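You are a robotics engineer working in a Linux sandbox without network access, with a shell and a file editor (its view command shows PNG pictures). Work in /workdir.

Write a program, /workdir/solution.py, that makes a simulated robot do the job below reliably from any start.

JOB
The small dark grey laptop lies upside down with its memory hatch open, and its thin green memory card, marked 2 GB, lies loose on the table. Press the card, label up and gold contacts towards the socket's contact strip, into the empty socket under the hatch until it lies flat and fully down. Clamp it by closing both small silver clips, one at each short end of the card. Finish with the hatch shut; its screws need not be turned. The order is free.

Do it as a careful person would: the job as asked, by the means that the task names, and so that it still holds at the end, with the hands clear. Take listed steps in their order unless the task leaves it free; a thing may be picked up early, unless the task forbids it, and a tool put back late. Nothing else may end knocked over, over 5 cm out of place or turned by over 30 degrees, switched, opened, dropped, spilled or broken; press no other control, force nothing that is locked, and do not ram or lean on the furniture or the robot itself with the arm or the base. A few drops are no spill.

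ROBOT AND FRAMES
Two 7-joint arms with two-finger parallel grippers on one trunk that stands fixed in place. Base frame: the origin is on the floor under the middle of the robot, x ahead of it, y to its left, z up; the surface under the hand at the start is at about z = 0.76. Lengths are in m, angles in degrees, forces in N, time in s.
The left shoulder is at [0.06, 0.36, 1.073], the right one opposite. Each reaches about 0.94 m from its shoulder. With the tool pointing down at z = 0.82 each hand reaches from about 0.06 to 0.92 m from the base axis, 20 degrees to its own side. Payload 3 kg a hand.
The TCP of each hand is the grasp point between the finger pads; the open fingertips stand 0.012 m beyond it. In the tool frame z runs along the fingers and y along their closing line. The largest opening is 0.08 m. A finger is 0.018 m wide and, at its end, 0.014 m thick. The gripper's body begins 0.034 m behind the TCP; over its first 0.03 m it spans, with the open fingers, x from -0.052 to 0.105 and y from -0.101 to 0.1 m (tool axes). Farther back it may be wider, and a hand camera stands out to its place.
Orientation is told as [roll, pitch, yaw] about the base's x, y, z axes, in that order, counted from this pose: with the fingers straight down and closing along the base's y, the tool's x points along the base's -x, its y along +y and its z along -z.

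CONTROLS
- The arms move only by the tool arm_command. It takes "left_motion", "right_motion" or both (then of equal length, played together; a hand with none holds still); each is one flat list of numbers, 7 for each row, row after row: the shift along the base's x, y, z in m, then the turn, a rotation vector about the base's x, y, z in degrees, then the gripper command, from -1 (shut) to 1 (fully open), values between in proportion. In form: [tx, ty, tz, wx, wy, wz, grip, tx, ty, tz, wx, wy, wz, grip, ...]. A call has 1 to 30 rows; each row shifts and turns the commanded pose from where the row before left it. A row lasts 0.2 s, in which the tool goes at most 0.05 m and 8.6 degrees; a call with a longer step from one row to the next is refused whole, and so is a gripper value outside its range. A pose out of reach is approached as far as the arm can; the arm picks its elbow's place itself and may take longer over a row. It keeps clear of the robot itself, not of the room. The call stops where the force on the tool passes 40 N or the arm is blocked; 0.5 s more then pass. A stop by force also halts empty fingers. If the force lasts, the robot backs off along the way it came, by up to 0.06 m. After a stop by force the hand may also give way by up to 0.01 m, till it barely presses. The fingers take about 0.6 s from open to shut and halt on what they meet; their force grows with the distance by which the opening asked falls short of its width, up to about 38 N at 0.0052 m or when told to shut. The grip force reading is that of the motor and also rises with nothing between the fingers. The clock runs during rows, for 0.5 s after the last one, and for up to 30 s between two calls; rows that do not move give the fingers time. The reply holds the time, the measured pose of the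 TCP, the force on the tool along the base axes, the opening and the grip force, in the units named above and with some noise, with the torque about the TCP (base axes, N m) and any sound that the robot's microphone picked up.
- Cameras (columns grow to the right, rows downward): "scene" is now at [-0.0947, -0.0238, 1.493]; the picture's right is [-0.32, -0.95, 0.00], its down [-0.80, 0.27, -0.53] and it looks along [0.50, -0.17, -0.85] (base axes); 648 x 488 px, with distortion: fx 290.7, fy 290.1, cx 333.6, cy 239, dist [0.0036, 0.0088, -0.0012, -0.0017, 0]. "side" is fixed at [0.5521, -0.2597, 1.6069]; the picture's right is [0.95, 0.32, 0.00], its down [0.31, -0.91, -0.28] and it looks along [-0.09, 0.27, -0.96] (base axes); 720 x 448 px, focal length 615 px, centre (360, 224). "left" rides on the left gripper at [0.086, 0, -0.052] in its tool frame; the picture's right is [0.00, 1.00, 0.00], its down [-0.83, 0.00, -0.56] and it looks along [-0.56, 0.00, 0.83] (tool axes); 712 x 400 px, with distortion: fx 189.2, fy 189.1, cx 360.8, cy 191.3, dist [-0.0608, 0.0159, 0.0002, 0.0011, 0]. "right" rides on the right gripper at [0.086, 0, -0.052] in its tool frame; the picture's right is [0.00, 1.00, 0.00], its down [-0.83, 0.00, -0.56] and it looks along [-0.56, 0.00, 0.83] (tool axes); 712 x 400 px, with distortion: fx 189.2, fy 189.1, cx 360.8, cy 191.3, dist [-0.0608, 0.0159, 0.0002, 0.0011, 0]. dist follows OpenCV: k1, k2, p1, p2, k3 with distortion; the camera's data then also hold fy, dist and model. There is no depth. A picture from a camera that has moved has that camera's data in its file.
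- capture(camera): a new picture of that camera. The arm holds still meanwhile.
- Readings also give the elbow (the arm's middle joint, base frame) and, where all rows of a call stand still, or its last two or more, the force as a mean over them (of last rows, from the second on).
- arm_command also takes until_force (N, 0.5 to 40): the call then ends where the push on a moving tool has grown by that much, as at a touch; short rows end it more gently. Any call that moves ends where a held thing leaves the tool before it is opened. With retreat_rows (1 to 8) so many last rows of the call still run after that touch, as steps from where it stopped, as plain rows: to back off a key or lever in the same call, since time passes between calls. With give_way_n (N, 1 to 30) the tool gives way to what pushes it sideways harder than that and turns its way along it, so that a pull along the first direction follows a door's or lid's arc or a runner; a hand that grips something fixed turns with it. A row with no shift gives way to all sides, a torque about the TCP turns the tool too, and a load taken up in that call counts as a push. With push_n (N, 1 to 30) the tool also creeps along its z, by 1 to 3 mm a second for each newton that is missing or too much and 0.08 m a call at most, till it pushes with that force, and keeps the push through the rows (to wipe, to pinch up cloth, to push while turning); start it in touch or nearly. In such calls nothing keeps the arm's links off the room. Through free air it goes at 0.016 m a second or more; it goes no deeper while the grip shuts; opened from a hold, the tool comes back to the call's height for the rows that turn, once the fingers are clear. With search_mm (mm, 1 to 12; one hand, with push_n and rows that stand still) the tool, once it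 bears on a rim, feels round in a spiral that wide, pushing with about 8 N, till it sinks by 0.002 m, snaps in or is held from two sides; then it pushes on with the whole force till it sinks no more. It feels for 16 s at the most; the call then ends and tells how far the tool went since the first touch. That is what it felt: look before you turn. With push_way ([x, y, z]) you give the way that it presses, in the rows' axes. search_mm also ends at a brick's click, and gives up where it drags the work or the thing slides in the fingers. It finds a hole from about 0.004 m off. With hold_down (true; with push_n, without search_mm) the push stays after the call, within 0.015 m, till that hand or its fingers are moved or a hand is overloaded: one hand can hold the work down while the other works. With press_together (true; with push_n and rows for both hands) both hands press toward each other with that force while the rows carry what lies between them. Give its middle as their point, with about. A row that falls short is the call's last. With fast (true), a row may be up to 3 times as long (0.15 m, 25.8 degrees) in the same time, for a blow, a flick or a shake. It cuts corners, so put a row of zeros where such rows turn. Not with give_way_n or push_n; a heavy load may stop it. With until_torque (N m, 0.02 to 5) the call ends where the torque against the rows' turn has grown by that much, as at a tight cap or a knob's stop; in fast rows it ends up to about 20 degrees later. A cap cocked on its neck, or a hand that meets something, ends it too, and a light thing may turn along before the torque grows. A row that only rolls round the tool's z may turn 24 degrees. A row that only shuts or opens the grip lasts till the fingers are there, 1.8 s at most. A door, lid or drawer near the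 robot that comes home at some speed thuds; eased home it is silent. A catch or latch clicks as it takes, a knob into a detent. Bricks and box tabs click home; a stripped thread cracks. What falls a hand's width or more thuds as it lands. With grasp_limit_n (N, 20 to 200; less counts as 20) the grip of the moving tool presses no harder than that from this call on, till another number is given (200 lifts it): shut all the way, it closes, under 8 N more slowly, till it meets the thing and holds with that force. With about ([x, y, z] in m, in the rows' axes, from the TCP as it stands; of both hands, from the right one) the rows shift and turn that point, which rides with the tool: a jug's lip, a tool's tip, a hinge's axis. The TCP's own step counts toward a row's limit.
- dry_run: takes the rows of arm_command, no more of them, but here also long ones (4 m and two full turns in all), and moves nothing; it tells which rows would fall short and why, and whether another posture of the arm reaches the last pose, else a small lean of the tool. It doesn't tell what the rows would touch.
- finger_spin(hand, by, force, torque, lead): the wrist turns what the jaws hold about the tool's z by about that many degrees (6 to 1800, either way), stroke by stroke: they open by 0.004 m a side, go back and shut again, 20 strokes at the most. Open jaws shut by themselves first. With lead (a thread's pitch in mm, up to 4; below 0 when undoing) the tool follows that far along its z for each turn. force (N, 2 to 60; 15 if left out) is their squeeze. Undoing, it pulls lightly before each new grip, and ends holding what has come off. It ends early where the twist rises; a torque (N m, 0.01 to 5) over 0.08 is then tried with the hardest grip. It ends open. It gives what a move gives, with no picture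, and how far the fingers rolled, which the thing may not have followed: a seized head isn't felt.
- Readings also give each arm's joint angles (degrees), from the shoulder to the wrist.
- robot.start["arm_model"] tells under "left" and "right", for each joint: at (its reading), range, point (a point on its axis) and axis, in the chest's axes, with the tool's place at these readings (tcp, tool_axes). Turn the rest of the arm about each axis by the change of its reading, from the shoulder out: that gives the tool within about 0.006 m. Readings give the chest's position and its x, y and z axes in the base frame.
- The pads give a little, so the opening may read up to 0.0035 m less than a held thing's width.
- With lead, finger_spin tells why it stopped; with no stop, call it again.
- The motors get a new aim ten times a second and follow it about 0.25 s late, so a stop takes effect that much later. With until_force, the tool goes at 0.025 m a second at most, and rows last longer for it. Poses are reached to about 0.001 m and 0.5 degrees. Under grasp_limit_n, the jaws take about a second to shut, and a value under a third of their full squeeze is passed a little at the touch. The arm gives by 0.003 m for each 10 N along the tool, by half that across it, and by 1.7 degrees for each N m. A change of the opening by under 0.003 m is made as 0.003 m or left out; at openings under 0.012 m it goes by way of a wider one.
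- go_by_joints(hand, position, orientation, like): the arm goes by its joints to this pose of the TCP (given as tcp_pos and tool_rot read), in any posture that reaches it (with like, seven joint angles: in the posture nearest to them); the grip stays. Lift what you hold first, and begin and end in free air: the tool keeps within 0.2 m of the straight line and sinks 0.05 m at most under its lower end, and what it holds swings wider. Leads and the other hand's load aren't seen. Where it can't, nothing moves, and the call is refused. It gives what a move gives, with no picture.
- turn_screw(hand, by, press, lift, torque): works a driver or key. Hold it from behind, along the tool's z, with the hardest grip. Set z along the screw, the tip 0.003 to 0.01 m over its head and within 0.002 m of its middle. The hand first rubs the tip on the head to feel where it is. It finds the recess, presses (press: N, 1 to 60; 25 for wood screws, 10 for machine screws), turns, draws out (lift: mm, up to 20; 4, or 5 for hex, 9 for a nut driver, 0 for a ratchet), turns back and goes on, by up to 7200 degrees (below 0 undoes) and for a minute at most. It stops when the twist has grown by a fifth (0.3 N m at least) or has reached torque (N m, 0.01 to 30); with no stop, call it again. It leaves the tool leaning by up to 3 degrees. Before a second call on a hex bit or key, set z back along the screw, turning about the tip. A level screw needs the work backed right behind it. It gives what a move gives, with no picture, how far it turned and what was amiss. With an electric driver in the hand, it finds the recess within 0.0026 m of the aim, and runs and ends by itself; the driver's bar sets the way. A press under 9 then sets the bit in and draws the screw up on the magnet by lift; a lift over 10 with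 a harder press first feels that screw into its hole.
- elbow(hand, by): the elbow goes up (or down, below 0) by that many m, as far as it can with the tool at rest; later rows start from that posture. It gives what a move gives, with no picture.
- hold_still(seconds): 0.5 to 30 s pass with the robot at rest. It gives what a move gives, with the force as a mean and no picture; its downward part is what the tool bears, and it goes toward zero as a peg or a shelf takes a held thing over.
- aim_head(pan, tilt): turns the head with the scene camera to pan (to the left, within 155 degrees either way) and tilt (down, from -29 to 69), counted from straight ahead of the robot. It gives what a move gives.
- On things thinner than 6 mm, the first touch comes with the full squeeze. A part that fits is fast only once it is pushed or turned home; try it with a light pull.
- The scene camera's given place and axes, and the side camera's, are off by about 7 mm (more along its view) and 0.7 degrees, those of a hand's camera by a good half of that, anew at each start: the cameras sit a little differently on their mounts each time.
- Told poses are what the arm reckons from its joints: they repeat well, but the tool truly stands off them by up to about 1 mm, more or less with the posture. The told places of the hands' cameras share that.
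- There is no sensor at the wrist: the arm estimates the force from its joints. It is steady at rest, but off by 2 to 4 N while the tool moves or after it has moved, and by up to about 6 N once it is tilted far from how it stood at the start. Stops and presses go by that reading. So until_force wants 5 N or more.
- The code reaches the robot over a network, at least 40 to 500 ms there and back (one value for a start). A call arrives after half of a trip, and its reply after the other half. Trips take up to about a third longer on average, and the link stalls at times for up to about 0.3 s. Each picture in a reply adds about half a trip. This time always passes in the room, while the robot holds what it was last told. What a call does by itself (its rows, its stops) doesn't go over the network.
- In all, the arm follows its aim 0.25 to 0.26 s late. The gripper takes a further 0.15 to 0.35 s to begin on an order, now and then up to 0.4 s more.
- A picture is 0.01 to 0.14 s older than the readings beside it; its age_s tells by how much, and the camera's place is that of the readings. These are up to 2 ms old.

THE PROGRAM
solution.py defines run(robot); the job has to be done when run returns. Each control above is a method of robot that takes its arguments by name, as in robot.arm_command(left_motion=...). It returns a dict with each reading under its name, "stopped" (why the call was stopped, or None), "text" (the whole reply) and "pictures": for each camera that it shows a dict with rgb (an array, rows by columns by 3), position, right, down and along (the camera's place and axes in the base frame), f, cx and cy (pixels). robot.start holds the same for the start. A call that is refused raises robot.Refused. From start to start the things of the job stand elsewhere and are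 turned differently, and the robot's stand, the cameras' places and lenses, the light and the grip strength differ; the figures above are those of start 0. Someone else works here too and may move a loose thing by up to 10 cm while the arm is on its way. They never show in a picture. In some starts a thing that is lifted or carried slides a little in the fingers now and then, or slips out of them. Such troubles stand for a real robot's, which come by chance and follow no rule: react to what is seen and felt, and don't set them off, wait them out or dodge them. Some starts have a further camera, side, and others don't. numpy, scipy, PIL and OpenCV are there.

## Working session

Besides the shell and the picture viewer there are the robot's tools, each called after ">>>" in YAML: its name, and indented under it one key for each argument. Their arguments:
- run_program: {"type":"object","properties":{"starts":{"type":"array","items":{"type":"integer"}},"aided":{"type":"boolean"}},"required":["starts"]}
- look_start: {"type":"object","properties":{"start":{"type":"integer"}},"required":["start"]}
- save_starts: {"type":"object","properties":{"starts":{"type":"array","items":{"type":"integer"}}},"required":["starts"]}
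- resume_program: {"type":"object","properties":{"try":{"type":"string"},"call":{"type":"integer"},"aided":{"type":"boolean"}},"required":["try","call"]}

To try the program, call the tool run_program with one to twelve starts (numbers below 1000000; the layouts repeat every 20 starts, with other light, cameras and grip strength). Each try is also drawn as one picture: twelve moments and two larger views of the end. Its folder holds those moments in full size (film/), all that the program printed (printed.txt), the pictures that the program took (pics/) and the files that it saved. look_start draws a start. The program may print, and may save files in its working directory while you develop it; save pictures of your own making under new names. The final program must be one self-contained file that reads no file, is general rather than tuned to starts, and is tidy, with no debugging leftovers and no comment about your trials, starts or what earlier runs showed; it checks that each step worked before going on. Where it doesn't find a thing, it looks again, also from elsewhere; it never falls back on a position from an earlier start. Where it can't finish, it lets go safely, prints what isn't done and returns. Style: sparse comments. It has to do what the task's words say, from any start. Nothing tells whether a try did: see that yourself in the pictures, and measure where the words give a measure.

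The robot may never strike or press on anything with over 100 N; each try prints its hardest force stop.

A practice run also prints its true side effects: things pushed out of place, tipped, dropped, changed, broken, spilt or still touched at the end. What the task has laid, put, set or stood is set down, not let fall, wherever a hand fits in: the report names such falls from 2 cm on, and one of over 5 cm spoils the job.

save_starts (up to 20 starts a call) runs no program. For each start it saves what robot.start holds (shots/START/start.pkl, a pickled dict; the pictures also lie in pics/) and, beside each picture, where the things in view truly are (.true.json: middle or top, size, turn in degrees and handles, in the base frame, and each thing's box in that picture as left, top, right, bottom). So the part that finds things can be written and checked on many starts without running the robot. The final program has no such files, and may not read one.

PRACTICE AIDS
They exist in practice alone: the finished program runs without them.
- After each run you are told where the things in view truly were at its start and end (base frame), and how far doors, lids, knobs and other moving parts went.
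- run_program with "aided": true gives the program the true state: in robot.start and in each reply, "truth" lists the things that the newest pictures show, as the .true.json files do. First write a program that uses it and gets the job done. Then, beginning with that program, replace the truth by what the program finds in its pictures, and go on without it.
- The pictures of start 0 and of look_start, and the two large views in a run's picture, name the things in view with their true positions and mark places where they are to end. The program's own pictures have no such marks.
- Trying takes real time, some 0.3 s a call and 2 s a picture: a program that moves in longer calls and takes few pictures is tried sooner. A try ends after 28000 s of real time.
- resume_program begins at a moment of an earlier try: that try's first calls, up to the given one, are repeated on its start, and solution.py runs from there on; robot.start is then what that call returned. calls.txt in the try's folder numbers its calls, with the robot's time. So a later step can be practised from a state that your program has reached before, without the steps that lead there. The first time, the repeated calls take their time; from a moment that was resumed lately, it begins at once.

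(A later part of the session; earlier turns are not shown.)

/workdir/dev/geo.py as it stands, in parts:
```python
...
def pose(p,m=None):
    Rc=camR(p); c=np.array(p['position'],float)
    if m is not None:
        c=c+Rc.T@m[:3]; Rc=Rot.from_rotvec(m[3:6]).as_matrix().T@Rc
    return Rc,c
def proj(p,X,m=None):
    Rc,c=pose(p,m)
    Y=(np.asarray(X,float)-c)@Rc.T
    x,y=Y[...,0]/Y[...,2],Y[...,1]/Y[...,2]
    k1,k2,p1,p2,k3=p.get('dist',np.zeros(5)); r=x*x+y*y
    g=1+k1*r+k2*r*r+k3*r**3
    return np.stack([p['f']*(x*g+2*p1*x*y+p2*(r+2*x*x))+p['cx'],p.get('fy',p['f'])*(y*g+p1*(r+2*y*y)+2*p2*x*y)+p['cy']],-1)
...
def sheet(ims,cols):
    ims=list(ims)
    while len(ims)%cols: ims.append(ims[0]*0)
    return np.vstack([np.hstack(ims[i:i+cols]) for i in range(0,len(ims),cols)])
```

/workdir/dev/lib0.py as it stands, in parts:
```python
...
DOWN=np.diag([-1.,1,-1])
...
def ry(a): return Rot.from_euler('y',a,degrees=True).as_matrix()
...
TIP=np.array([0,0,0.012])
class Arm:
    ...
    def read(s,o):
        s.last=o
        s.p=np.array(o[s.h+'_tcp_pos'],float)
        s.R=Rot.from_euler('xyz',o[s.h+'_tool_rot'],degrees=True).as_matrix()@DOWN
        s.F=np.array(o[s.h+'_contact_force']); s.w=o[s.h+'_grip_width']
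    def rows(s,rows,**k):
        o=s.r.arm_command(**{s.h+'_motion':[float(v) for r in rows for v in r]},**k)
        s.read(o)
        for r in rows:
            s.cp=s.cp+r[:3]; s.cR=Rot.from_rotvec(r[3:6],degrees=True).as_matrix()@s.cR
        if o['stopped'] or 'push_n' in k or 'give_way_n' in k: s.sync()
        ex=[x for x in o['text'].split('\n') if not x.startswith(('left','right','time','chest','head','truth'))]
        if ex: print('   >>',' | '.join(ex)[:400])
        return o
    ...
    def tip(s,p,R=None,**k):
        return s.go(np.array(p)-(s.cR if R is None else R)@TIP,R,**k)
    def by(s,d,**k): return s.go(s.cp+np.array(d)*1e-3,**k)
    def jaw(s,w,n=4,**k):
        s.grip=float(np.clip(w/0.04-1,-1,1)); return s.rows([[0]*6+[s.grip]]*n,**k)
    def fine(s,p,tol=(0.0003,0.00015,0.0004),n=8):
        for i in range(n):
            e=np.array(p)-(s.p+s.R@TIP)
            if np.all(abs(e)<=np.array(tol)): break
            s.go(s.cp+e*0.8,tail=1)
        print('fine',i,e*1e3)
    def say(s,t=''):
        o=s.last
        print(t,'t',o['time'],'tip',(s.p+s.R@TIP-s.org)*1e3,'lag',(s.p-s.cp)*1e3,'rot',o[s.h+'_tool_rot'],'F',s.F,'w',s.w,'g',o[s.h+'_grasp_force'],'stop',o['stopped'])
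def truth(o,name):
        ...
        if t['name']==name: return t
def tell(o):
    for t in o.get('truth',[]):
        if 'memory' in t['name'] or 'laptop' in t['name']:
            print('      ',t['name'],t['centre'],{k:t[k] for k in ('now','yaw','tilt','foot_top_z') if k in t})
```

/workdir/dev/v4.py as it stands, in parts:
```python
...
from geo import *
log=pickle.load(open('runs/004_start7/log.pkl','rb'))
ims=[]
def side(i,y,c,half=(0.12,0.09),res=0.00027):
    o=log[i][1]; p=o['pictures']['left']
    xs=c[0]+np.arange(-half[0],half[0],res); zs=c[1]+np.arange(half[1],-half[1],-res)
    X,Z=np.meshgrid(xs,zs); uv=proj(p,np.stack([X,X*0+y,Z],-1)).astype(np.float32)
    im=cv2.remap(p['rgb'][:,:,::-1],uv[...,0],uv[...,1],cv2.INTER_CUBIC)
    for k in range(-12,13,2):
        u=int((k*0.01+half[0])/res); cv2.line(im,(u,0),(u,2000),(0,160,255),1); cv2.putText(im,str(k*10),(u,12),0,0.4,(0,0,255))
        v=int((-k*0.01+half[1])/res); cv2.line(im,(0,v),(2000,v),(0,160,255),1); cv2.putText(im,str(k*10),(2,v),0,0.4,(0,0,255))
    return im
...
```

View /workdir/dev/a.png

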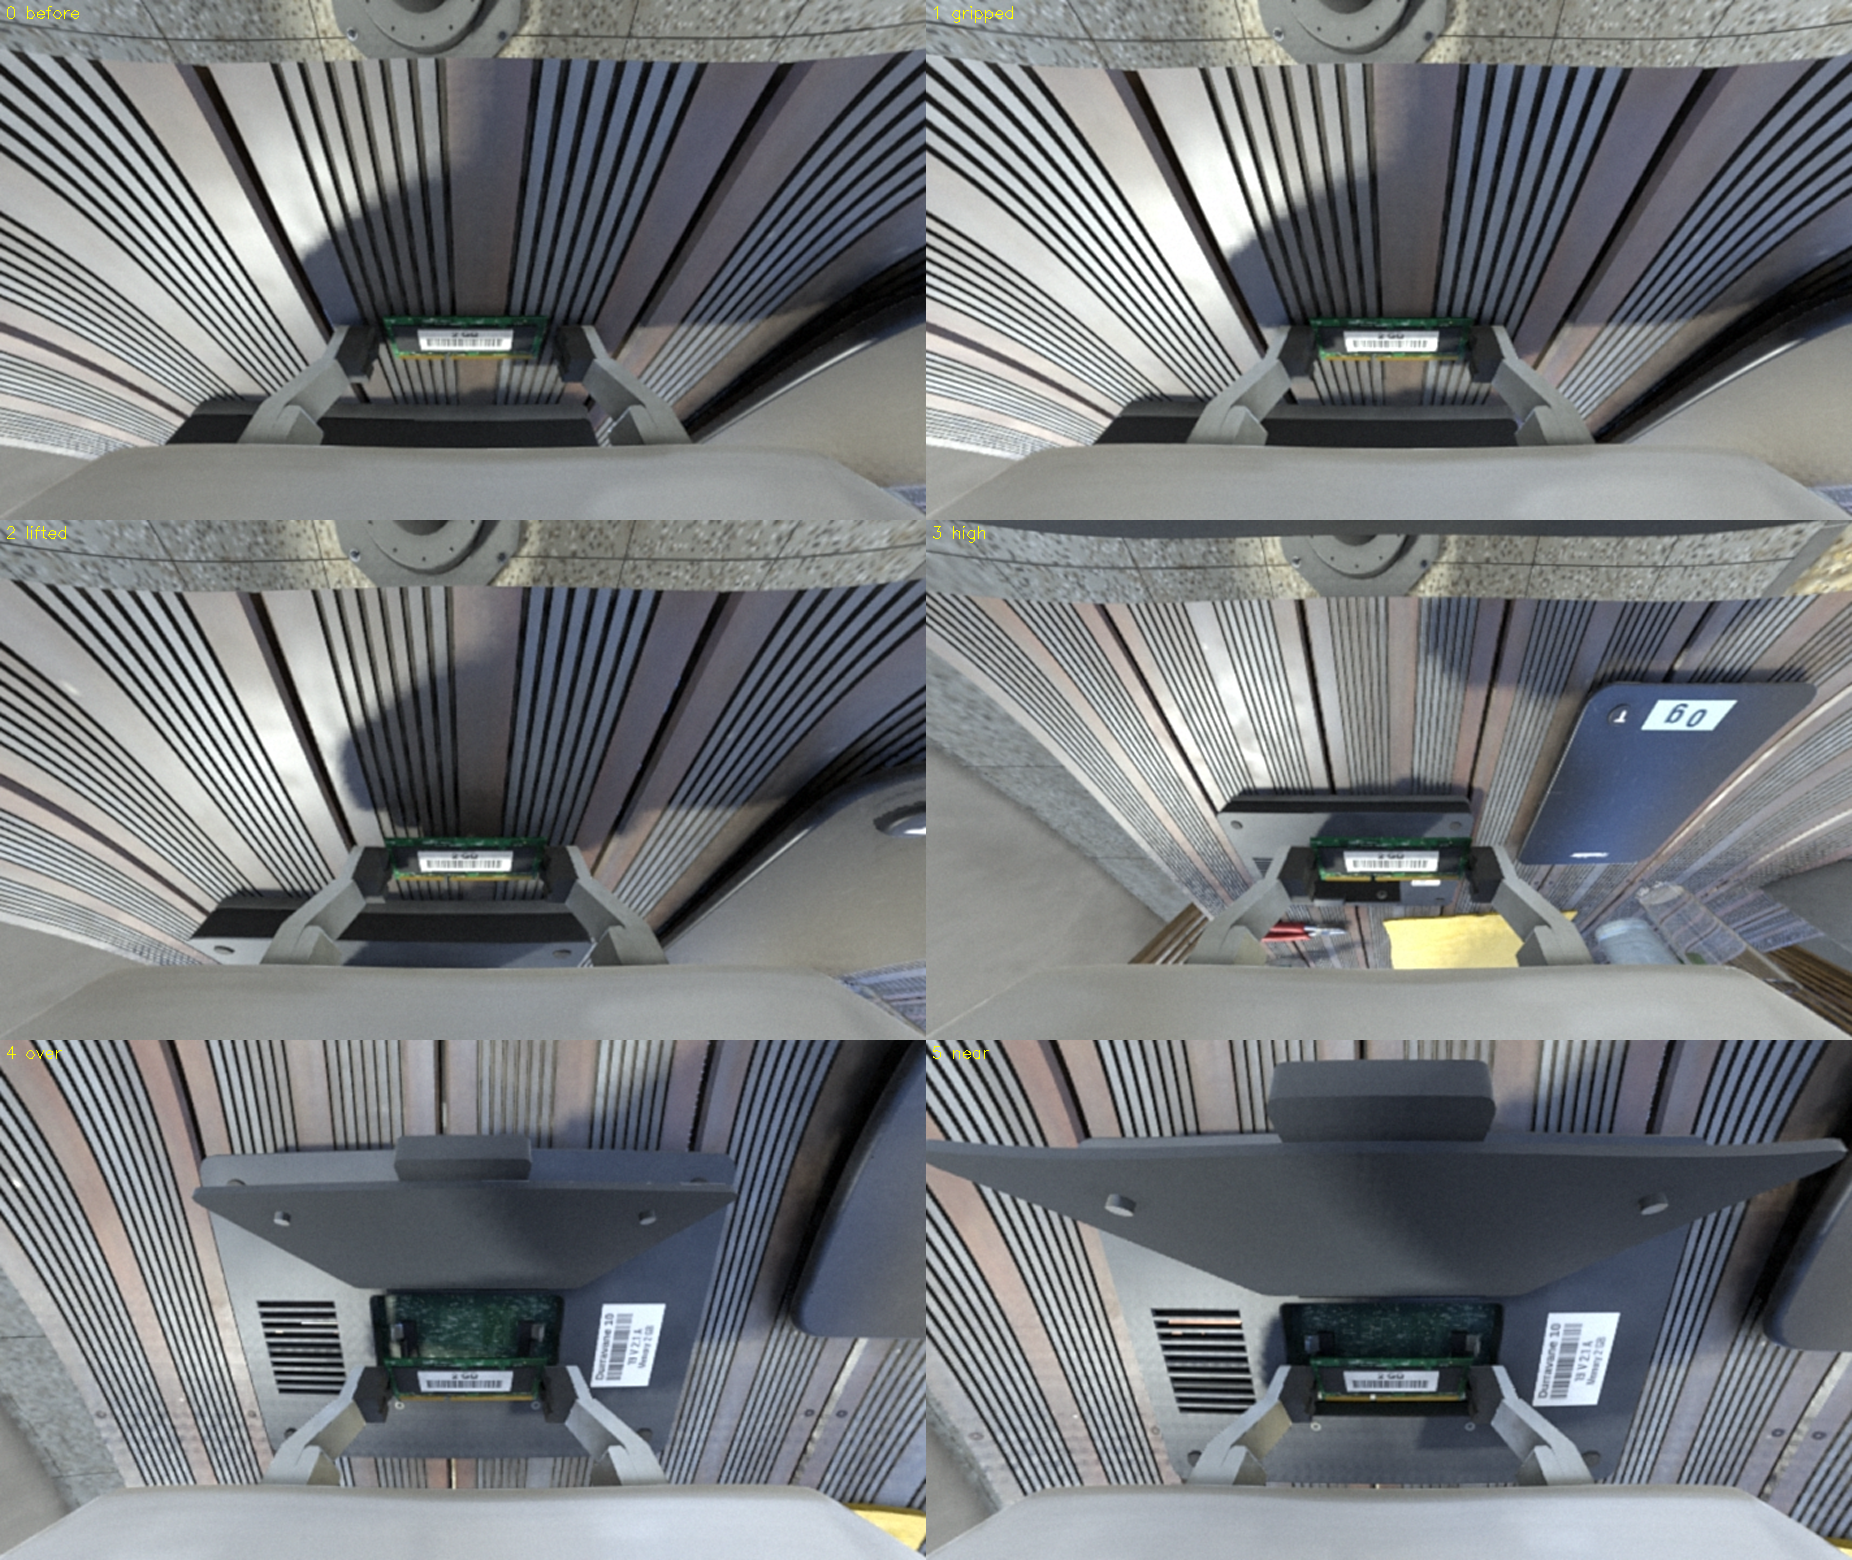

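```bash
cd /workdir; cat > dev/head.py <<'E'
def setup(robot,L):
    a=Arm(robot,'right'); a.org=L
    log=[]
    def snap(n,c='right'):
        o=robot.capture(camera=c); a.say(n); tell(o); log.append((n,o)); pickle.dump(log,open('log.pkl','wb'))
    return a,snap
E
cat > dev/e6.py <<'E'
def run(robot):
    L=np.array([0.47,0.05,0.76])
    a,snap=setup(robot,L); a.grip=-1
    R=ry(20)@DOWN
    a.tip(L+[0.008,0,0.031],R,step=0.005); a.fine(L+[0.008,0,0.031],n=4); snap('near')
    a.by([0,0,-8],step=0.0005,until_force=5); snap('touch')
    a.jaw(0.0715,n=5); snap('released')
    a.by([4,0,12],step=0.004); snap('up')
    a.tip(L+[0.03,0,0.10],R)
    a.tip(L+[0.10,0,0.08],DOWN)
    a.tip(L+[0.10,0,0.038],DOWN,tail=1); snap('top')
    a.tip(L+[0.10,0.04,0.038],DOWN,tail=1); snap('top')
    a.tip(L+[0.10,-0.04,0.038],DOWN,tail=1); snap('top')
E
cat dev/lib0.py dev/head.py dev/e6.py > solution.py
cat > dev/v5.py <<'E'
import sys,glob; sys.path.insert(0,'dev')
from geo import *
d=sorted(glob.glob('runs/*'))[-1] if len(sys.argv)<2 else glob.glob('runs/'+sys.argv[1]+'*')[0]
log=pickle.load(open(d+'/log.pkl','rb'))
def crop(i,X,w,h):
    p=list(log[i][1]['pictures'].values())[0]; u,v=proj(p,X).astype(int)
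    sc=min(7,max(2.2,(np.array(X)-p['position'])@p['along']*42))
    M=np.array([[sc,0,w/2-sc*u],[0,sc,h/2-sc*v]])
    im=cv2.warpAffine(p['rgb'][:,:,::-1],M,(w,h),flags=cv2.INTER_CUBIC)
    im=(255*(im/255.)**0.6).astype(np.uint8)
    cv2.putText(im,f'{i} {log[i][0]}',(5,18),0,0.6,(0,255,255),1)
    return im
cv2.imwrite('dev/a.png',sheet([crop(i,[0.48,0.05,0.779],900,420) for i in range(len(log))],2))
E
```

```text
(no output)
```

>>> resume_program:
  try: "006_start7"
  call: 27
  aided: true

```text
start 7: the program ran to its end; ended at 51 s after 19 calls; force stops 0; side effects: none; picture: runs/007_start7/film.png
truly, at the start (base frame, m): small laptop middle [0.47, 0.05, 0.773], turned 90.0 degrees; right memory clip middle [0.472, 0.09, 0.782], turned to 65.0 degrees (shut 0.0, open 65.0); memory hatch middle [0.425, 0.05, 0.825], turned to 118.2 degrees (shut 0.0, open 120.0); pliers middle [0.697, -0.067, 0.768], turned 100.0 degrees; drinking glass middle [0.58, 0.51, 0.815], turned 90.0 degrees; kitchen scale middle [0.37, 0.33, 0.769], turned -90.0 degrees; spray bottle middle [0.88, -0.15, 0.895], turned 120.0 degrees; water beaker middle [0.71, 0.52, 0.825], turned 90.0 degrees; memory module middle [0.31, 0.1, 0.762], turned 90.0 degrees; microfibre cloth middle [0.799, 0.251, 0.763], its own corners [[0.976, 0.094, 0.763], [0.955, 0.417, 0.764], [0.632, 0.402, 0.763], [0.653, 0.08, 0.765]], 100% lying open; kitchen scale tare button middle [0.284, 0.275, 0.779], slid to -0.0 (shut 0.0, open 0.002)
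truly, at the end (base frame, m): small laptop middle [0.47, 0.049, 0.773], turned 90.0 degrees; left memory clip middle [0.472, 0.01, 0.782], turned to 65.0 degrees (shut 0.0, open 65.0); right memory clip middle [0.472, 0.089, 0.782], turned to 65.0 degrees (shut 0.0, open 65.0); memory hatch middle [0.425, 0.049, 0.825], turned to 118.4 degrees (shut 0.0, open 120.0); memory module middle [0.48, 0.049, 0.782], turned 90.0 degrees; pliers middle [0.697, -0.067, 0.768], turned 100.0 degrees; microfibre cloth middle [0.799, 0.251, 0.763], its own corners [[0.976, 0.094, 0.763], [0.955, 0.417, 0.764], [0.632, 0.402, 0.763], [0.653, 0.08, 0.765]], 100% lying open; drinking glass middle [0.58, 0.51, 0.815], turned 90.0 degrees; spray bottle middle [0.88, -0.15, 0.895], turned 120.0 degrees; kitchen scale middle [0.37, 0.33, 0.769], turned -90.0 degrees; kitchen scale tare button middle [0.284, 0.275, 0.779], slid to -0.0 (shut 0.0, open 0.002); water beaker middle [0.71, 0.52, 0.825], turned 90.0 degrees; spray bottle trigger middle [0.898, -0.181, 0.985], turned to -0.0 degrees (shut 0.0, open 20.0); parts bin middle [0.55, 0.73, 0.797], turned 160.0 degrees
truly, parts that move: right memory clip turns from 0 (shut) to 65 (open) degrees: 65 at the start, 65 to 65 on the way, 65 at the end; memory hatch turns from 0 (shut) to 120 (open) degrees: 118.2 at the start, 118.2 to 118.4 on the way, 118.4 at the end; kitchen scale tare button slides from 0 (shut) to 2 (open) mm: -0 at the start, -0 to -0 on the way, -0 at the end; left memory clip turns from 0 (shut) to 65 (open) degrees: 65 at the start, 65 to 65 on the way, 65 at the end; left hatch screw turns from 0 (shut) to 1440 (open) degrees: -0 at the start, -0 to -0 on the way, 0 at the end; right hatch screw turns from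 0 (shut) to 1440 (open) degrees: -0 at the start, -0 to -0 on the way, 0 at the end; spray bottle trigger turns from 0 (shut) to 20 (open) degrees: -0 at the start, -0 to -0 on the way, -0 at the end
aw': 90.0, 'tilt': 20, 'foot_top_z': [0.782, 0.795]}
released t 42.4 tip [ 8.02 -0.09 27.92] lag [0.  0.2 0.1] rot [0.1, 19.9, 0.1] F [-2.4  1.6 -0.8] w 0.0712 g 0.1 stop None
       small laptop [0.47, 0.05, 0.773] {'yaw': 90.0, 'tilt': 0, 'foot_top_z': [0.76, 0.786]}
       left memory clip [0.472, 0.01, 0.782] {'now': 65.0}
       right memory clip [0.472, 0.089, 0.782] {'now': 65.0}
       memory hatch [0.425, 0.05, 0.825] {'now': 118.4}
       memory module [0.48, 0.05, 0.782] {'yaw': 90.0, 'tilt': 0, 'foot_top_z': [0.78, 0.784]}
up t 44.1 tip [11.92 -0.3  39.72] lag [-0.1  0.  -0.1] rot [0.0, 19.9, 0.0] F [-1.6  0.6 -1.1] w 0.0717 g 0.1 stop None
       small laptop [0.47, 0.049, 0.773] {'yaw': 90.0, 'tilt': 0, 'foot_top_z': [0.76, 0.786]}
       left memory clip [0.472, 0.01, 0.782] {'now': 65.0}
       right memory clip [0.472, 0.089, 0.782] {'now': 65.0}
       memory hatch [0.425, 0.049, 0.825] {'now': 118.4}
       memory module [0.48, 0.049, 0.782] {'yaw': 90.0, 'tilt': 0, 'foot_top_z': [0.78, 0.784]}
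top t 47.8 tip [99.32  0.2  37.8 ] lag [-0.6  0.2 -0.2] rot [0.0, 0.4, -0.3] F [-0.5 -0.2 -1.6] w 0.0717 g 0.1 stop None
       small laptop [0.47, 0.049, 0.773] {'yaw': 90.0, 'tilt': 0, 'foot_top_z': [0.76, 0.786]}
       left memory clip [0.472, 0.01, 0.782] {'now': 65.0}
       right memory clip [0.472, 0.089, 0.782] {'now': 65.0}
       memory hatch [0.425, 0.049, 0.825] {'now': 118.4}
       memory module [0.48, 0.049, 0.782] {'yaw': 90.0, 'tilt': 0, 'foot_top_z': [0.78, 0.784]}
top t 49.2 tip [99.92 39.98 37.6 ] lag [ 0.   0.  -0.4] rot [-0.1, 0.4, -0.2] F [ 1.5  0.  -0.3] w 0.0717 g 0.1 stop None
       small laptop [0.47, 0.049, 0.773] {'yaw': 90.0, 'tilt': 0, 'foot_top_z': [0.76, 0.786]}
       left memory clip [0.472, 0.01, 0.782] {'now': 65.0}
       right memory clip [0.472, 0.089, 0.782] {'now': 65.0}
       memory hatch [0.425, 0.049, 0.825] {'now': 118.4}
       memory module [0.48, 0.049, 0.782] {'yaw': 90.0, 'tilt': 0, 'foot_top_z': [0.78, 0.784]}
top t 50.7 tip [100.24 -40.1   37.8 ] lag [ 0.3 -0.1 -0.2] rot [0.0, 0.3, -0.3] F [-2.1 -0.8  0.6] w 0.0717 g 0.1 stop None
       small laptop [0.47, 0.049, 0.773] {'yaw': 90.0, 'tilt': 0, 'foot_top_z': [0.76, 0.786]}
       left memory clip [0.472, 0.01, 0.782] {'now': 65.0}
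       right memory clip [0.472, 0.089, 0.782] {'now': 65.0}
       memory hatch [0.425, 0.049, 0.825] {'now': 118.4}
       memory module [0.48, 0.049, 0.782] {'yaw': 90.0, 'tilt': 0, 'foot_top_z': [0.78, 0.784]}
```

```bash
cd /workdir; cat runs/007*/printed.txt; python3 dev/v5.py
```

```text
fine 3 [0.28 0.   0.08]
near t 37.0 tip [ 7.72  0.   30.92] lag [-0.51  0.16  0.04] rot [0.0, 19.9, 0.0] F [-1.8  0.9 -0.9] w 0.0668 g 18.6 stop None
       small laptop [0.47, 0.05, 0.773] {'yaw': 90.0, 'tilt': 0, 'foot_top_z': [0.76, 0.786]}
       left memory clip [0.472, 0.011, 0.782] {'now': 65.0}
       right memory clip [0.472, 0.09, 0.782] {'now': 65.0}
       memory hatch [0.425, 0.05, 0.825] {'now': 118.2}
       memory module [0.48, 0.05, 0.792] {'yaw': 90.0, 'tilt': 20, 'foot_top_z': [0.785, 0.798]}
   >> stopped in row 12 (right hand): the force on the tool changed by as much as was asked; the commanded pose now lies on the row's line, as far along as the tool got
touch t 40.1 tip [ 8.02 -0.31 27.82] lag [0. 0. 0.] rot [0.0, 19.9, 0.1] F [-3.2  0.5 -0.4] w 0.0668 g 18.4 stop stopped in row 12 (right hand): the force on the tool changed by as much as was asked; the commanded pose now lies on the row's line, as far along as the tool got
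       small laptop [0.47, 0.05, 0.773] {'yaw': 90.0, 'tilt': 0, 'foot_top_z': [0.76, 0.786]}
       left memory clip [0.472, 0.011, 0.782] {'now': 65.0}
       right memory clip [0.472, 0.09, 0.782] {'now': 65.0}
       memory hatch [0.425, 0.05, 0.825] {'now': 118.2}
       memory module [0.48, 0.05, 0.789] {'yaw': 90.0, 'tilt': 20, 'foot_top_z': [0.782, 0.795]}
released t 42.4 tip [ 8.02 -0.09 27.92] lag [0.  0.2 0.1] rot [0.1, 19.9, 0.1] F [-2.4  1.6 -0.8] w 0.0712 g 0.1 stop None
       small laptop [0.47, 0.05, 0.773] {'yaw': 90.0, 'tilt': 0, 'foot_top_z': [0.76, 0.786]}
       left memory clip [0.472, 0.01, 0.782] {'now': 65.0}
       right memory clip [0.472, 0.089, 0.782] {'now': 65.0}
       memory hatch [0.425, 0.05, 0.825] {'now': 118.4}
       memory module [0.48, 0.05, 0.782] {'yaw': 90.0, 'tilt': 0, 'foot_top_z': [0.78, 0.784]}
up t 44.1 tip [11.92 -0.3  39.72] lag [-0.1  0.  -0.1] rot [0.0, 19.9, 0.0] F [-1.6  0.6 -1.1] w 0.0717 g 0.1 stop None
       small laptop [0.47, 0.049, 0.773] {'yaw': 90.0, 'tilt': 0, 'foot_top_z': [0.76, 0.786]}
       left memory clip [0.472, 0.01, 0.782] {'now': 65.0}
       right memory clip [0.472, 0.089, 0.782] {'now': 65.0}
       memory hatch [0.425, 0.049, 0.825] {'now': 118.4}
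       memory module [0.48, 0.049, 0.782] {'yaw': 90.0, 'tilt': 0, 'foot_top_z': [0.78, 0.784]}
top t 47.8 tip [99.32  0.2  37.8 ] lag [-0.6  0.2 -0.2] rot [0.0, 0.4, -0.3] F [-0.5 -0.2 -1.6] w 0.0717 g 0.1 stop None
       small laptop [0.47, 0.049, 0.773] {'yaw': 90.0, 'tilt': 0, 'foot_top_z': [0.76, 0.786]}
       left memory clip [0.472, 0.01, 0.782] {'now': 65.0}
       right memory clip [0.472, 0.089, 0.782] {'now': 65.0}
       memory hatch [0.425, 0.049, 0.825] {'now': 118.4}
       memory module [0.48, 0.049, 0.782] {'yaw': 90.0, 'tilt': 0, 'foot_top_z': [0.78, 0.784]}
top t 49.2 tip [99.92 39.98 37.6 ] lag [ 0.   0.  -0.4] rot [-0.1, 0.4, -0.2] F [ 1.5  0.  -0.3] w 0.0717 g 0.1 stop None
       small laptop [0.47, 0.049, 0.773] {'yaw': 90.0, 'tilt': 0, 'foot_top_z': [0.76, 0.786]}
       left memory clip [0.472, 0.01, 0.782] {'now': 65.0}
       right memory clip [0.472, 0.089, 0.782] {'now': 65.0}
       memory hatch [0.425, 0.049, 0.825] {'now': 118.4}
       memory module [0.48, 0.049, 0.782] {'yaw': 90.0, 'tilt': 0, 'foot_top_z': [0.78, 0.784]}
top t 50.7 tip [100.24 -40.1   37.8 ] lag [ 0.3 -0.1 -0.2] rot [0.0, 0.3, -0.3] F [-2.1 -0.8  0.6] w 0.0717 g 0.1 stop None
       small laptop [0.47, 0.049, 0.773] {'yaw': 90.0, 'tilt': 0, 'foot_top_z': [0.76, 0.786]}
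       left memory clip [0.472, 0.01, 0.782] {'now': 65.0}
       right memory clip [0.472, 0.089, 0.782] {'now': 65.0}
       memory hatch [0.425, 0.049, 0.825] {'now': 118.4}
       memory module [0.48, 0.049, 0.782] {'yaw': 90.0, 'tilt': 0, 'foot_top_z': [0.78, 0.784]}
```

View /workdir/dev/a.png

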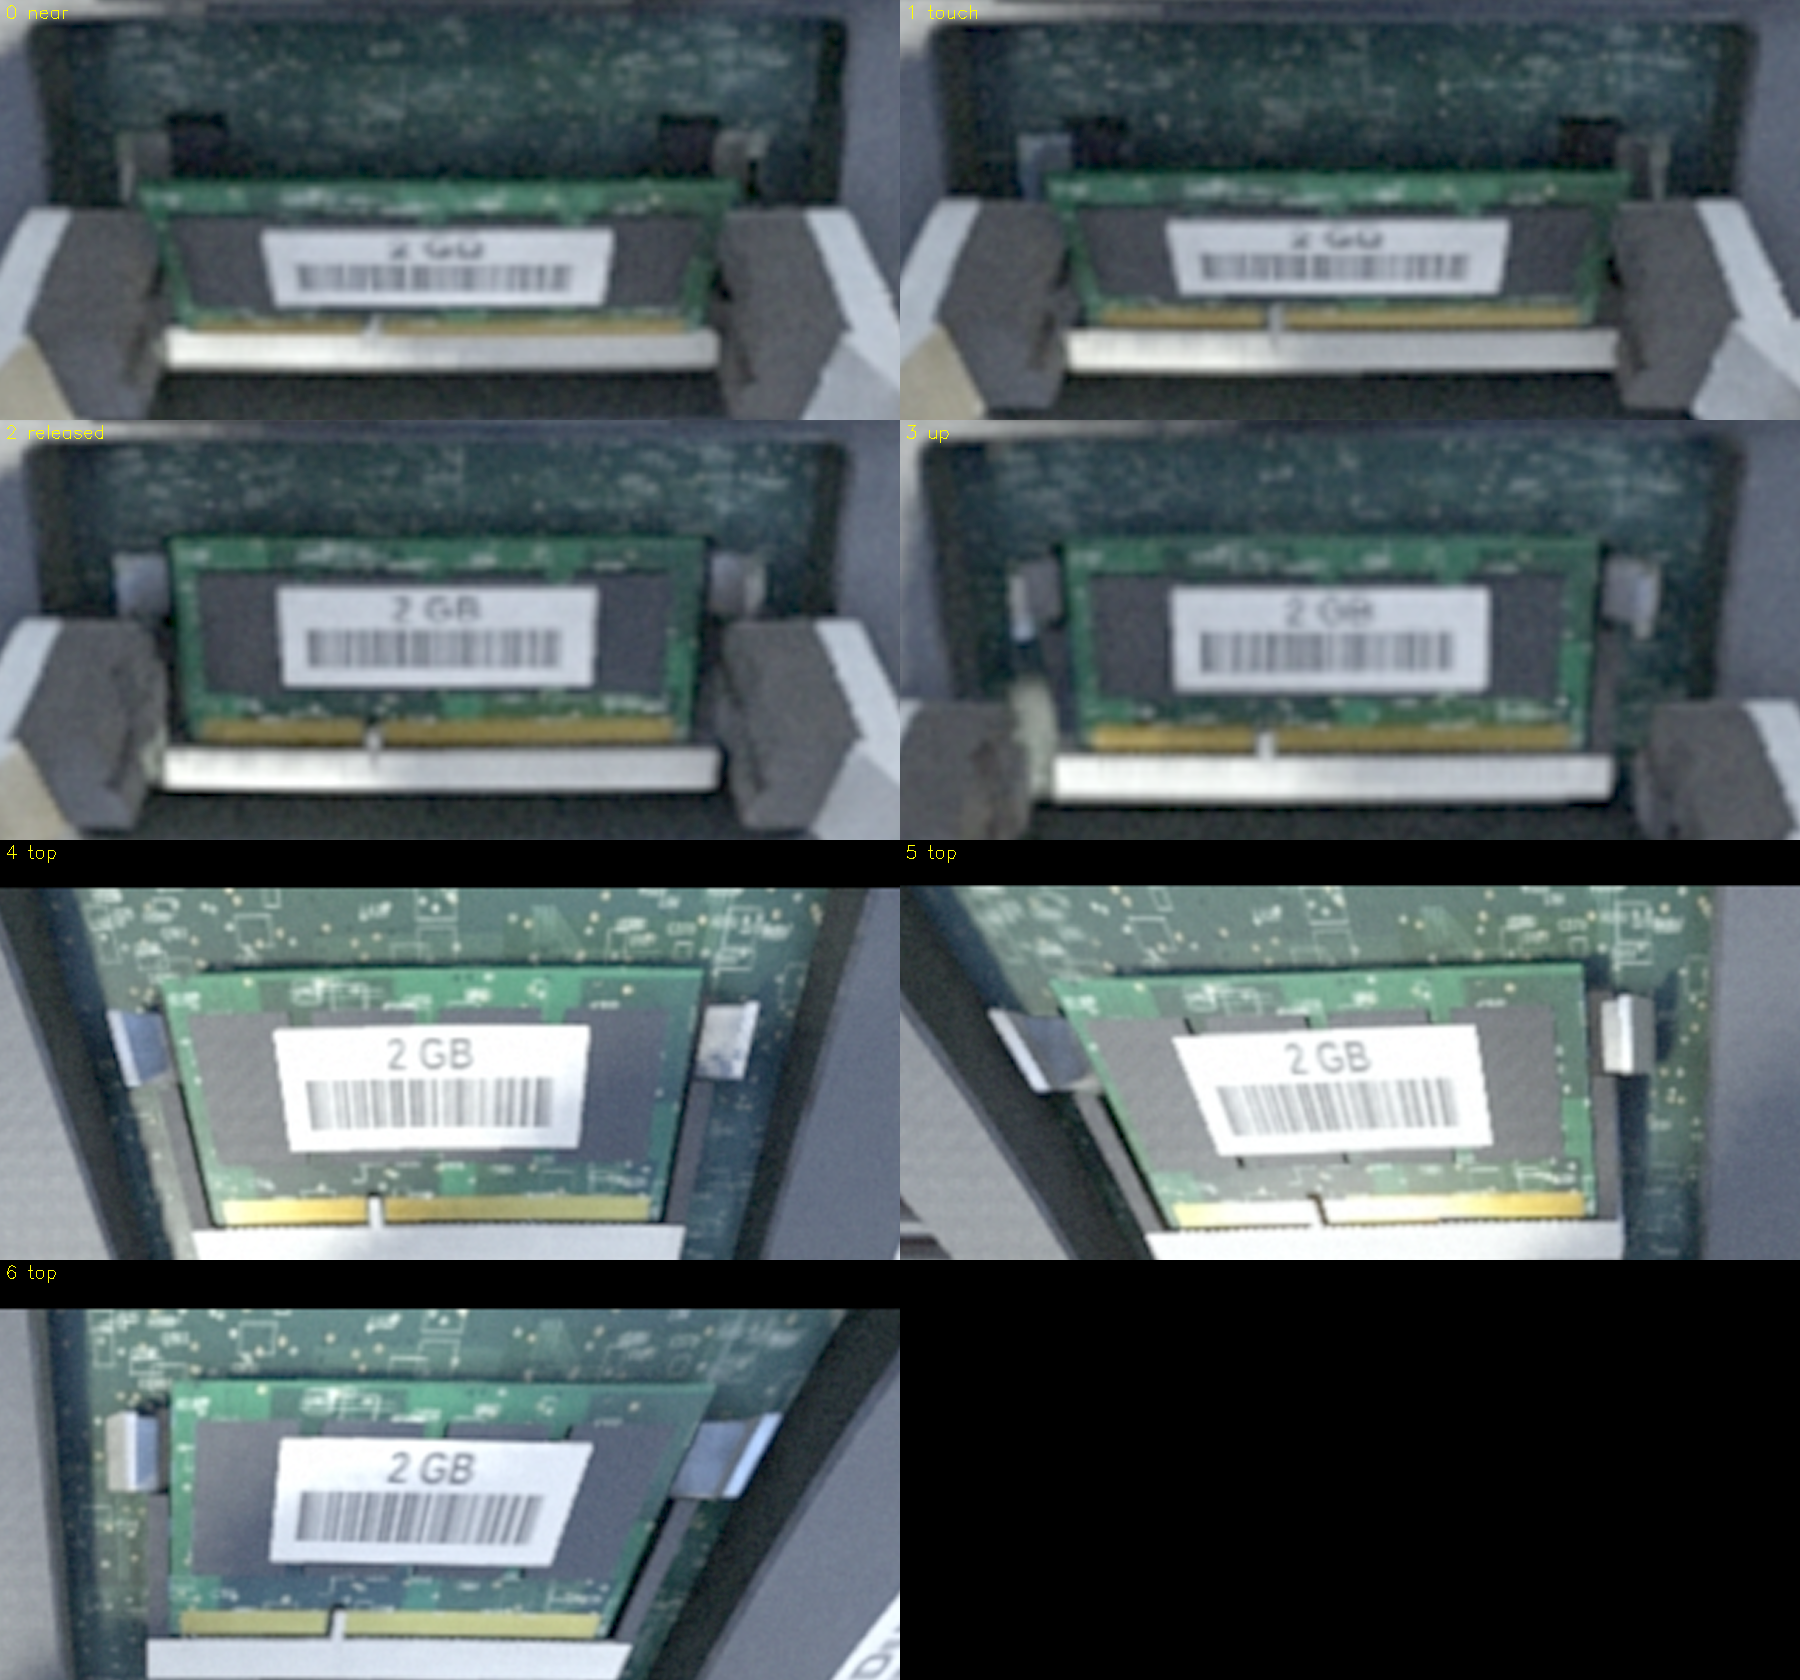

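```bash
cd /workdir; cat runs/007*/calls.txt | tail -22; sed -i "s/def snap(n,c='right'):/def snap(n,c='right',only=None):/" dev/head.py
python3 - <<'E'
s=open('/workdir/dev/lib0.py').read()
i=s.index('def tell')
s=s[:i]+'''def tell(o):
    r=[]
    for t in o.get('truth',[]):
        if 'memory' in t['name'] or 'laptop' in t['name']:
            r.append(t['name'].replace('memory ','')+' '+(str(t['now']) if 'now' in t else f"{t['centre']} y{t['yaw']} t{t['tilt']} {t['foot_top_z']}"))
    print('      ',' | '.join(r))
'''
s=s.replace("'stop',o['stopped']","'STOP' if o['stopped'] else ''").replace("' | '.join(ex)[:400]","' | '.join(ex).replace('the force on the tool changed by as much as was asked; the commanded pose now lies on the row\\'s line, as far along as the tool got','touch')[:400]")
open('/workdir/dev/lib0.py','w').write(s)
E
cat > dev/e7.py <<'E'
def run(robot):
    L=np.array([0.47,0.0495,0.76])
    a,snap=setup(robot,L)
    R=ry(20)@DOWN
    a.tip(L+[0.10,0,0.08],DOWN,grip=-1)
    a.tip(L+[0.03,0,0.08],R)
    a.tip(L+[0.001,0,0.034],R,tail=1); snap('above')
    a.by([0,0,-10],step=0.0005,until_force=5); snap('touch')
    for i in range(8):
        a.by([0,0,-1],tail=3); a.say('press'); tell(a.last)
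    snap('pressed')
    a.by([0,0,15],step=0.003,tail=3); snap('up')
    a.tip(L+[0.03,0,0.10],R)
    a.tip(L+[0.10,0,0.08],DOWN)
    a.tip(L+[0.10,0,0.038],DOWN,tail=1); snap('top')
    a.tip(L+[0.10,0.04,0.038],DOWN,tail=1); snap('top')
    a.tip(L+[0.10,-0.04,0.038],DOWN,tail=1); snap('top')
E
cat dev/lib0.py dev/head.py dev/e7.py > solution.py
```

```text
25 31.7 s arm_command
26 32.8 s arm_command
27 32.9 s capture
28 33.8 s arm_command
29 34.9 s arm_command
30 35.9 s arm_command
31 37.0 s arm_command
32 37.1 s capture
33 40.1 s arm_command
34 40.3 s capture
35 42.4 s arm_command
36 42.5 s capture
37 44.1 s arm_command
38 44.2 s capture
39 45.3 s arm_command
40 46.6 s arm_command
41 47.8 s arm_command
42 48.0 s capture
43 49.2 s arm_command
44 49.4 s capture
45 50.7 s arm_command
46 50.8 s capture
```

>>> resume_program:
  try: "007_start7"
  call: 46
  aided: true

```text
start 7: the program ran to its end; ended at 81 s after 25 calls; force stops 0; side effects: none; picture: runs/008_start7/film.png
truly, at the start (base frame, m): small laptop middle [0.47, 0.05, 0.773], turned 90.0 degrees; right memory clip middle [0.472, 0.09, 0.782], turned to 65.0 degrees (shut 0.0, open 65.0); memory hatch middle [0.425, 0.05, 0.825], turned to 118.2 degrees (shut 0.0, open 120.0); pliers middle [0.697, -0.067, 0.768], turned 100.0 degrees; drinking glass middle [0.58, 0.51, 0.815], turned 90.0 degrees; kitchen scale middle [0.37, 0.33, 0.769], turned -90.0 degrees; spray bottle middle [0.88, -0.15, 0.895], turned 120.0 degrees; water beaker middle [0.71, 0.52, 0.825], turned 90.0 degrees; memory module middle [0.31, 0.1, 0.762], turned 90.0 degrees; microfibre cloth middle [0.799, 0.251, 0.763], its own corners [[0.976, 0.094, 0.763], [0.955, 0.417, 0.764], [0.632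, 0.402, 0.763], [0.653, 0.08, 0.765]], 100% lying open; kitchen scale tare button middle [0.284, 0.275, 0.779], slid to -0.0 (shut 0.0, open 0.002)
truly, at the end (base frame, m): small laptop middle [0.47, 0.049, 0.773], turned 90.0 degrees; left memory clip middle [0.472, 0.01, 0.782], turned to 65.0 degrees (shut 0.0, open 65.0); right memory clip middle [0.472, 0.089, 0.782], turned to 65.0 degrees (shut 0.0, open 65.0); memory hatch middle [0.425, 0.049, 0.825], turned to 118.7 degrees (shut 0.0, open 120.0); memory module middle [0.48, 0.049, 0.782], turned 90.0 degrees; pliers middle [0.697, -0.067, 0.768], turned 100.0 degrees; microfibre cloth middle [0.799, 0.251, 0.763], its own corners [[0.976, 0.094, 0.763], [0.955, 0.417, 0.764], [0.632, 0.402, 0.763], [0.653, 0.08, 0.765]], 100% lying open; drinking glass middle [0.58, 0.51, 0.815], turned 90.0 degrees; spray bottle middle [0.88, -0.15, 0.895], turned 120.0 degrees; kitchen scale middle [0.37, 0.33, 0.769], turned -90.0 degrees; kitchen scale tare button middle [0.284, 0.275, 0.779], slid to -0.0 (shut 0.0, open 0.002); water beaker middle [0.71, 0.52, 0.825], turned 90.0 degrees; spray bottle trigger middle [0.898, -0.181, 0.985], turned to -0.0 degrees (shut 0.0, open 20.0); parts bin middle [0.55, 0.73, 0.797], turned 160.0 degrees
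truly, parts that move: right memory clip turns from 0 (shut) to 65 (open) degrees: 65 at the start, 65 to 65 on the way, 65 at the end; memory hatch turns from 0 (shut) to 120 (open) degrees: 118.2 at the start, 118.2 to 118.7 on the way, 118.7 at the end; kitchen scale tare button slides from 0 (shut) to 2 (open) mm: -0 at the start, -0 to -0 on the way, -0 at the end; left memory clip turns from 0 (shut) to 65 (open) degrees: 65 at the start, 65 to 65 on the way, 65 at the end; left hatch screw turns from 0 (shut) to 1440 (open) degrees: -0 at the start, -0 to -0 on the way, 0 at the end; right hatch screw turns from 0 (shut) to 1440 (open) degrees: -0 at the start, -0 to -0 on the way, 0 at the end; spray bottle trigger turns from 0 (shut) to 20 (open) degrees: -0 at the start, -0 to -0 on the way, -0 at the end
ress t 66.5 tip [ 1.07  0.21 27.3 ] lag [-0.1  0.   4.7] rot [0.1, 19.6, 0.2] F [-6.  -3.8 13.6] w 0.0 g 0.0 
       small laptop [0.47, 0.049, 0.773] y90.0 t0 [0.76, 0.786] | left clip 65.0 | right clip 65.0 | hatch 118.6 | module [0.48, 0.049, 0.782] y90.0 t0 [0.781, 0.784]
press t 68.0 tip [ 1.07  0.21 27.3 ] lag [-0.1  0.   5.7] rot [0.1, 19.6, 0.2] F [-6.8 -4.4 16.1] w 0.0 g 0.2 
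       small laptop [0.47, 0.049, 0.773] y90.0 t0 [0.76, 0.786] | left clip 65.0 | right clip 65.0 | hatch 118.6 | module [0.48, 0.049, 0.782] y90.0 t0 [0.781, 0.784]
press t 69.4 tip [ 1.07  0.21 27.3 ] lag [-0.1  0.   6.7] rot [0.1, 19.6, 0.2] F [-7.8 -5.2 18.6] w 0.0 g 0.2 
       small laptop [0.47, 0.049, 0.773] y90.0 t0 [0.76, 0.786] | left clip 65.0 | right clip 65.0 | hatch 118.6 | module [0.48, 0.049, 0.782] y90.0 t0 [0.781, 0.784]
press t 70.9 tip [ 1.09  0.23 27.19] lag [-0.1  0.   7.6] rot [0.2, 19.5, 0.2] F [-6.  -4.7 20. ] w 0.0 g 0.1 
       small laptop [0.47, 0.049, 0.773] y90.0 t0 [0.76, 0.786] | left clip 65.0 | right clip 65.0 | hatch 118.7 | module [0.48, 0.049, 0.782] y90.0 t0 [0.781, 0.784]
pressed t 70.9 tip [ 1.09  0.23 27.19] lag [-0.1  0.   7.6] rot [0.2, 19.5, 0.2] F [-6.  -4.7 20. ] w 0.0 g 0.1 
       small laptop [0.47, 0.049, 0.773] y90.0 t0 [0.76, 0.786] | left clip 65.0 | right clip 65.0 | hatch 118.7 | module [0.48, 0.049, 0.782] y90.0 t0 [0.781, 0.784]
up t 73.5 tip [ 0.45  0.13 34.2 ] lag [-0.7 -0.1 -0.4] rot [0.2, 19.7, 0.2] F [-2.8  0.4  0.3] w 0.0 g 0.0 
       small laptop [0.47, 0.049, 0.773] y90.0 t0 [0.76, 0.786] | left clip 65.0 | right clip 65.0 | hatch 118.7 | module [0.48, 0.049, 0.782] y90.0 t0 [0.781, 0.784]
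top t 77.3 tip [99.9   0.16 38.  ] lag [-0.1  0.2  0. ] rot [-0.2, 0.0, -0.1] F [-1.8 -2.  -0.4] w 0.0 g 0.0 
       small laptop [0.47, 0.049, 0.773] y90.0 t0 [0.76, 0.786] | left clip 65.0 | right clip 65.0 | hatch 118.7 | module [0.48, 0.049, 0.782] y90.0 t0 [0.781, 0.784]
top t 78.7 tip [99.48 39.66 37.6 ] lag [-0.5 -0.3 -0.4] rot [-0.2, 0.1, -0.1] F [-2.4 -1.4 -0.5] w 0.0 g 0.1 
       small laptop [0.47, 0.049, 0.773] y90.0 t0 [0.76, 0.786] | left clip 65.0 | right clip 65.0 | hatch 118.7 | module [0.48, 0.049, 0.782] y90.0 t0 [0.781, 0.784]
top t 80.3 tip [100.1  -40.24  38.4 ] lag [ 0.1 -0.2  0.4] rot [-0.2, 0.0, -0.1] F [-1.2 -0.4 -0.1] w 0.0 g 0.0 
       small laptop [0.47, 0.049, 0.773] y90.0 t0 [0.76, 0.786] | left clip 65.0 | right clip 65.0 | hatch 118.7 | module [0.48, 0.049, 0.782] y90.0 t0 [0.781, 0.784]
```

```bash
cd /workdir; cat runs/008*/printed.txt; python3 dev/v5.py
```

```text
above t 55.0 tip [ 0.95  0.33 34.2 ] lag [-0.1   0.3   0.22] rot [0.2, 19.7, 0.2] F [-1.7  0.7 -0.3] w 0.0 g 0.0 
       small laptop [0.47, 0.049, 0.773] y90.0 t0 [0.76, 0.786] | left clip 65.0 | right clip 65.0 | hatch 118.4 | module [0.48, 0.049, 0.782] y90.0 t0 [0.78, 0.784]
   >> heard: snap | stopped in row 16 (right hand): touch
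touch t 59.1 tip [ 1.15  0.23 27.6 ] lag [0. 0. 0.] rot [0.2, 19.7, 0.2] F [-1.4 -0.2  1.7] w 0.0 g 0.1 STOP
       small laptop [0.47, 0.049, 0.773] y90.0 t0 [0.76, 0.786] | left clip 65.0 | right clip 65.0 | hatch 118.4 | module [0.48, 0.049, 0.782] y90.0 t0 [0.781, 0.784]
press t 60.8 tip [ 1.05  0.21 27.6 ] lag [-0.1  0.   1. ] rot [0.1, 19.7, 0.2] F [-2.4 -0.7  3.7] w 0.0 g 0.0 
       small laptop [0.47, 0.049, 0.773] y90.0 t0 [0.76, 0.786] | left clip 65.0 | right clip 65.0 | hatch 118.5 | module [0.48, 0.049, 0.782] y90.0 t0 [0.781, 0.784]
press t 62.2 tip [ 1.05  0.21 27.5 ] lag [-0.1  0.   1.9] rot [0.1, 19.7, 0.2] F [-3.2 -1.5  6.1] w 0.0 g 0.0 
       small laptop [0.47, 0.049, 0.773] y90.0 t0 [0.76, 0.786] | left clip 65.0 | right clip 65.0 | hatch 118.5 | module [0.48, 0.049, 0.782] y90.0 t0 [0.781, 0.784]
press t 63.6 tip [ 1.05  0.21 27.5 ] lag [-0.1  0.   2.9] rot [0.1, 19.7, 0.2] F [-4.  -2.2  8.6] w 0.0 g 0.1 
       small laptop [0.47, 0.049, 0.773] y90.0 t0 [0.76, 0.786] | left clip 65.0 | right clip 65.0 | hatch 118.5 | module [0.48, 0.049, 0.782] y90.0 t0 [0.781, 0.784]
press t 65.1 tip [ 1.05  0.21 27.4 ] lag [-0.1  0.   3.8] rot [0.1, 19.7, 0.2] F [-4.9 -3.  11.2] w 0.0 g 0.0 
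       small laptop [0.47, 0.049, 0.773] y90.0 t0 [0.76, 0.786] | left clip 65.0 | right clip 65.0 | hatch 118.5 | module [0.48, 0.049, 0.782] y90.0 t0 [0.781, 0.784]
press t 66.5 tip [ 1.07  0.21 27.3 ] lag [-0.1  0.   4.7] rot [0.1, 19.6, 0.2] F [-6.  -3.8 13.6] w 0.0 g 0.0 
       small laptop [0.47, 0.049, 0.773] y90.0 t0 [0.76, 0.786] | left clip 65.0 | right clip 65.0 | hatch 118.6 | module [0.48, 0.049, 0.782] y90.0 t0 [0.781, 0.784]
press t 68.0 tip [ 1.07  0.21 27.3 ] lag [-0.1  0.   5.7] rot [0.1, 19.6, 0.2] F [-6.8 -4.4 16.1] w 0.0 g 0.2 
       small laptop [0.47, 0.049, 0.773] y90.0 t0 [0.76, 0.786] | left clip 65.0 | right clip 65.0 | hatch 118.6 | module [0.48, 0.049, 0.782] y90.0 t0 [0.781, 0.784]
press t 69.4 tip [ 1.07  0.21 27.3 ] lag [-0.1  0.   6.7] rot [0.1, 19.6, 0.2] F [-7.8 -5.2 18.6] w 0.0 g 0.2 
       small laptop [0.47, 0.049, 0.773] y90.0 t0 [0.76, 0.786] | left clip 65.0 | right clip 65.0 | hatch 118.6 | module [0.48, 0.049, 0.782] y90.0 t0 [0.781, 0.784]
press t 70.9 tip [ 1.09  0.23 27.19] lag [-0.1  0.   7.6] rot [0.2, 19.5, 0.2] F [-6.  -4.7 20. ] w 0.0 g 0.1 
       small laptop [0.47, 0.049, 0.773] y90.0 t0 [0.76, 0.786] | left clip 65.0 | right clip 65.0 | hatch 118.7 | module [0.48, 0.049, 0.782] y90.0 t0 [0.781, 0.784]
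pressed t 70.9 tip [ 1.09  0.23 27.19] lag [-0.1  0.   7.6] rot [0.2, 19.5, 0.2] F [-6.  -4.7 20. ] w 0.0 g 0.1 
       small laptop [0.47, 0.049, 0.773] y90.0 t0 [0.76, 0.786] | left clip 65.0 | right clip 65.0 | hatch 118.7 | module [0.48, 0.049, 0.782] y90.0 t0 [0.781, 0.784]
up t 73.5 tip [ 0.45  0.13 34.2 ] lag [-0.7 -0.1 -0.4] rot [0.2, 19.7, 0.2] F [-2.8  0.4  0.3] w 0.0 g 0.0 
       small laptop [0.47, 0.049, 0.773] y90.0 t0 [0.76, 0.786] | left clip 65.0 | right clip 65.0 | hatch 118.7 | module [0.48, 0.049, 0.782] y90.0 t0 [0.781, 0.784]
top t 77.3 tip [99.9   0.16 38.  ] lag [-0.1  0.2  0. ] rot [-0.2, 0.0, -0.1] F [-1.8 -2.  -0.4] w 0.0 g 0.0 
       small laptop [0.47, 0.049, 0.773] y90.0 t0 [0.76, 0.786] | left clip 65.0 | right clip 65.0 | hatch 118.7 | module [0.48, 0.049, 0.782] y90.0 t0 [0.781, 0.784]
top t 78.7 tip [99.48 39.66 37.6 ] lag [-0.5 -0.3 -0.4] rot [-0.2, 0.1, -0.1] F [-2.4 -1.4 -0.5] w 0.0 g 0.1 
       small laptop [0.47, 0.049, 0.773] y90.0 t0 [0.76, 0.786] | left clip 65.0 | right clip 65.0 | hatch 118.7 | module [0.48, 0.049, 0.782] y90.0 t0 [0.781, 0.784]
top t 80.3 tip [100.1  -40.24  38.4 ] lag [ 0.1 -0.2  0.4] rot [-0.2, 0.0, -0.1] F [-1.2 -0.4 -0.1] w 0.0 g 0.0 
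       small laptop [0.47, 0.049, 0.773] y90.0 t0 [0.76, 0.786] | left clip 65.0 | right clip 65.0 | hatch 118.7 | module [0.48, 0.049, 0.782] y90.0 t0 [0.781, 0.784]
```

```bash
cd /workdir; tail -1 runs/008*/calls.txt
cat > dev/e8.py <<'E'
def run(robot):
    L=np.array([0.47,0.0495,0.76])
    a,snap=setup(robot,L)
    R=ry(15)@DOWN
    a.tip(L+[0.10,0,0.08],DOWN,grip=0)
    a.tip(L+[0.03,0,0.08],R)
    a.tip(L+[-0.003,0.026,0.034],R,tail=1); snap('above')
    a.by([0,0,-10],step=0.0005,until_force=5); snap('touch')
    z=(a.p+a.R@TIP)[2]-0.76
    a.tip(L+[-0.003,0.026,z+0.0003],R)
    for i in range(18):
        a.by([0,-1,0],tail=1); a.say('push'); tell(a.last)
        if i%4==3: snap('push')
    a.by([0,0,15],step=0.003,tail=3); snap('up')
E
cat dev/lib0.py dev/head.py dev/e8.py > solution.py
```

```text
71 80.5 s capture
```

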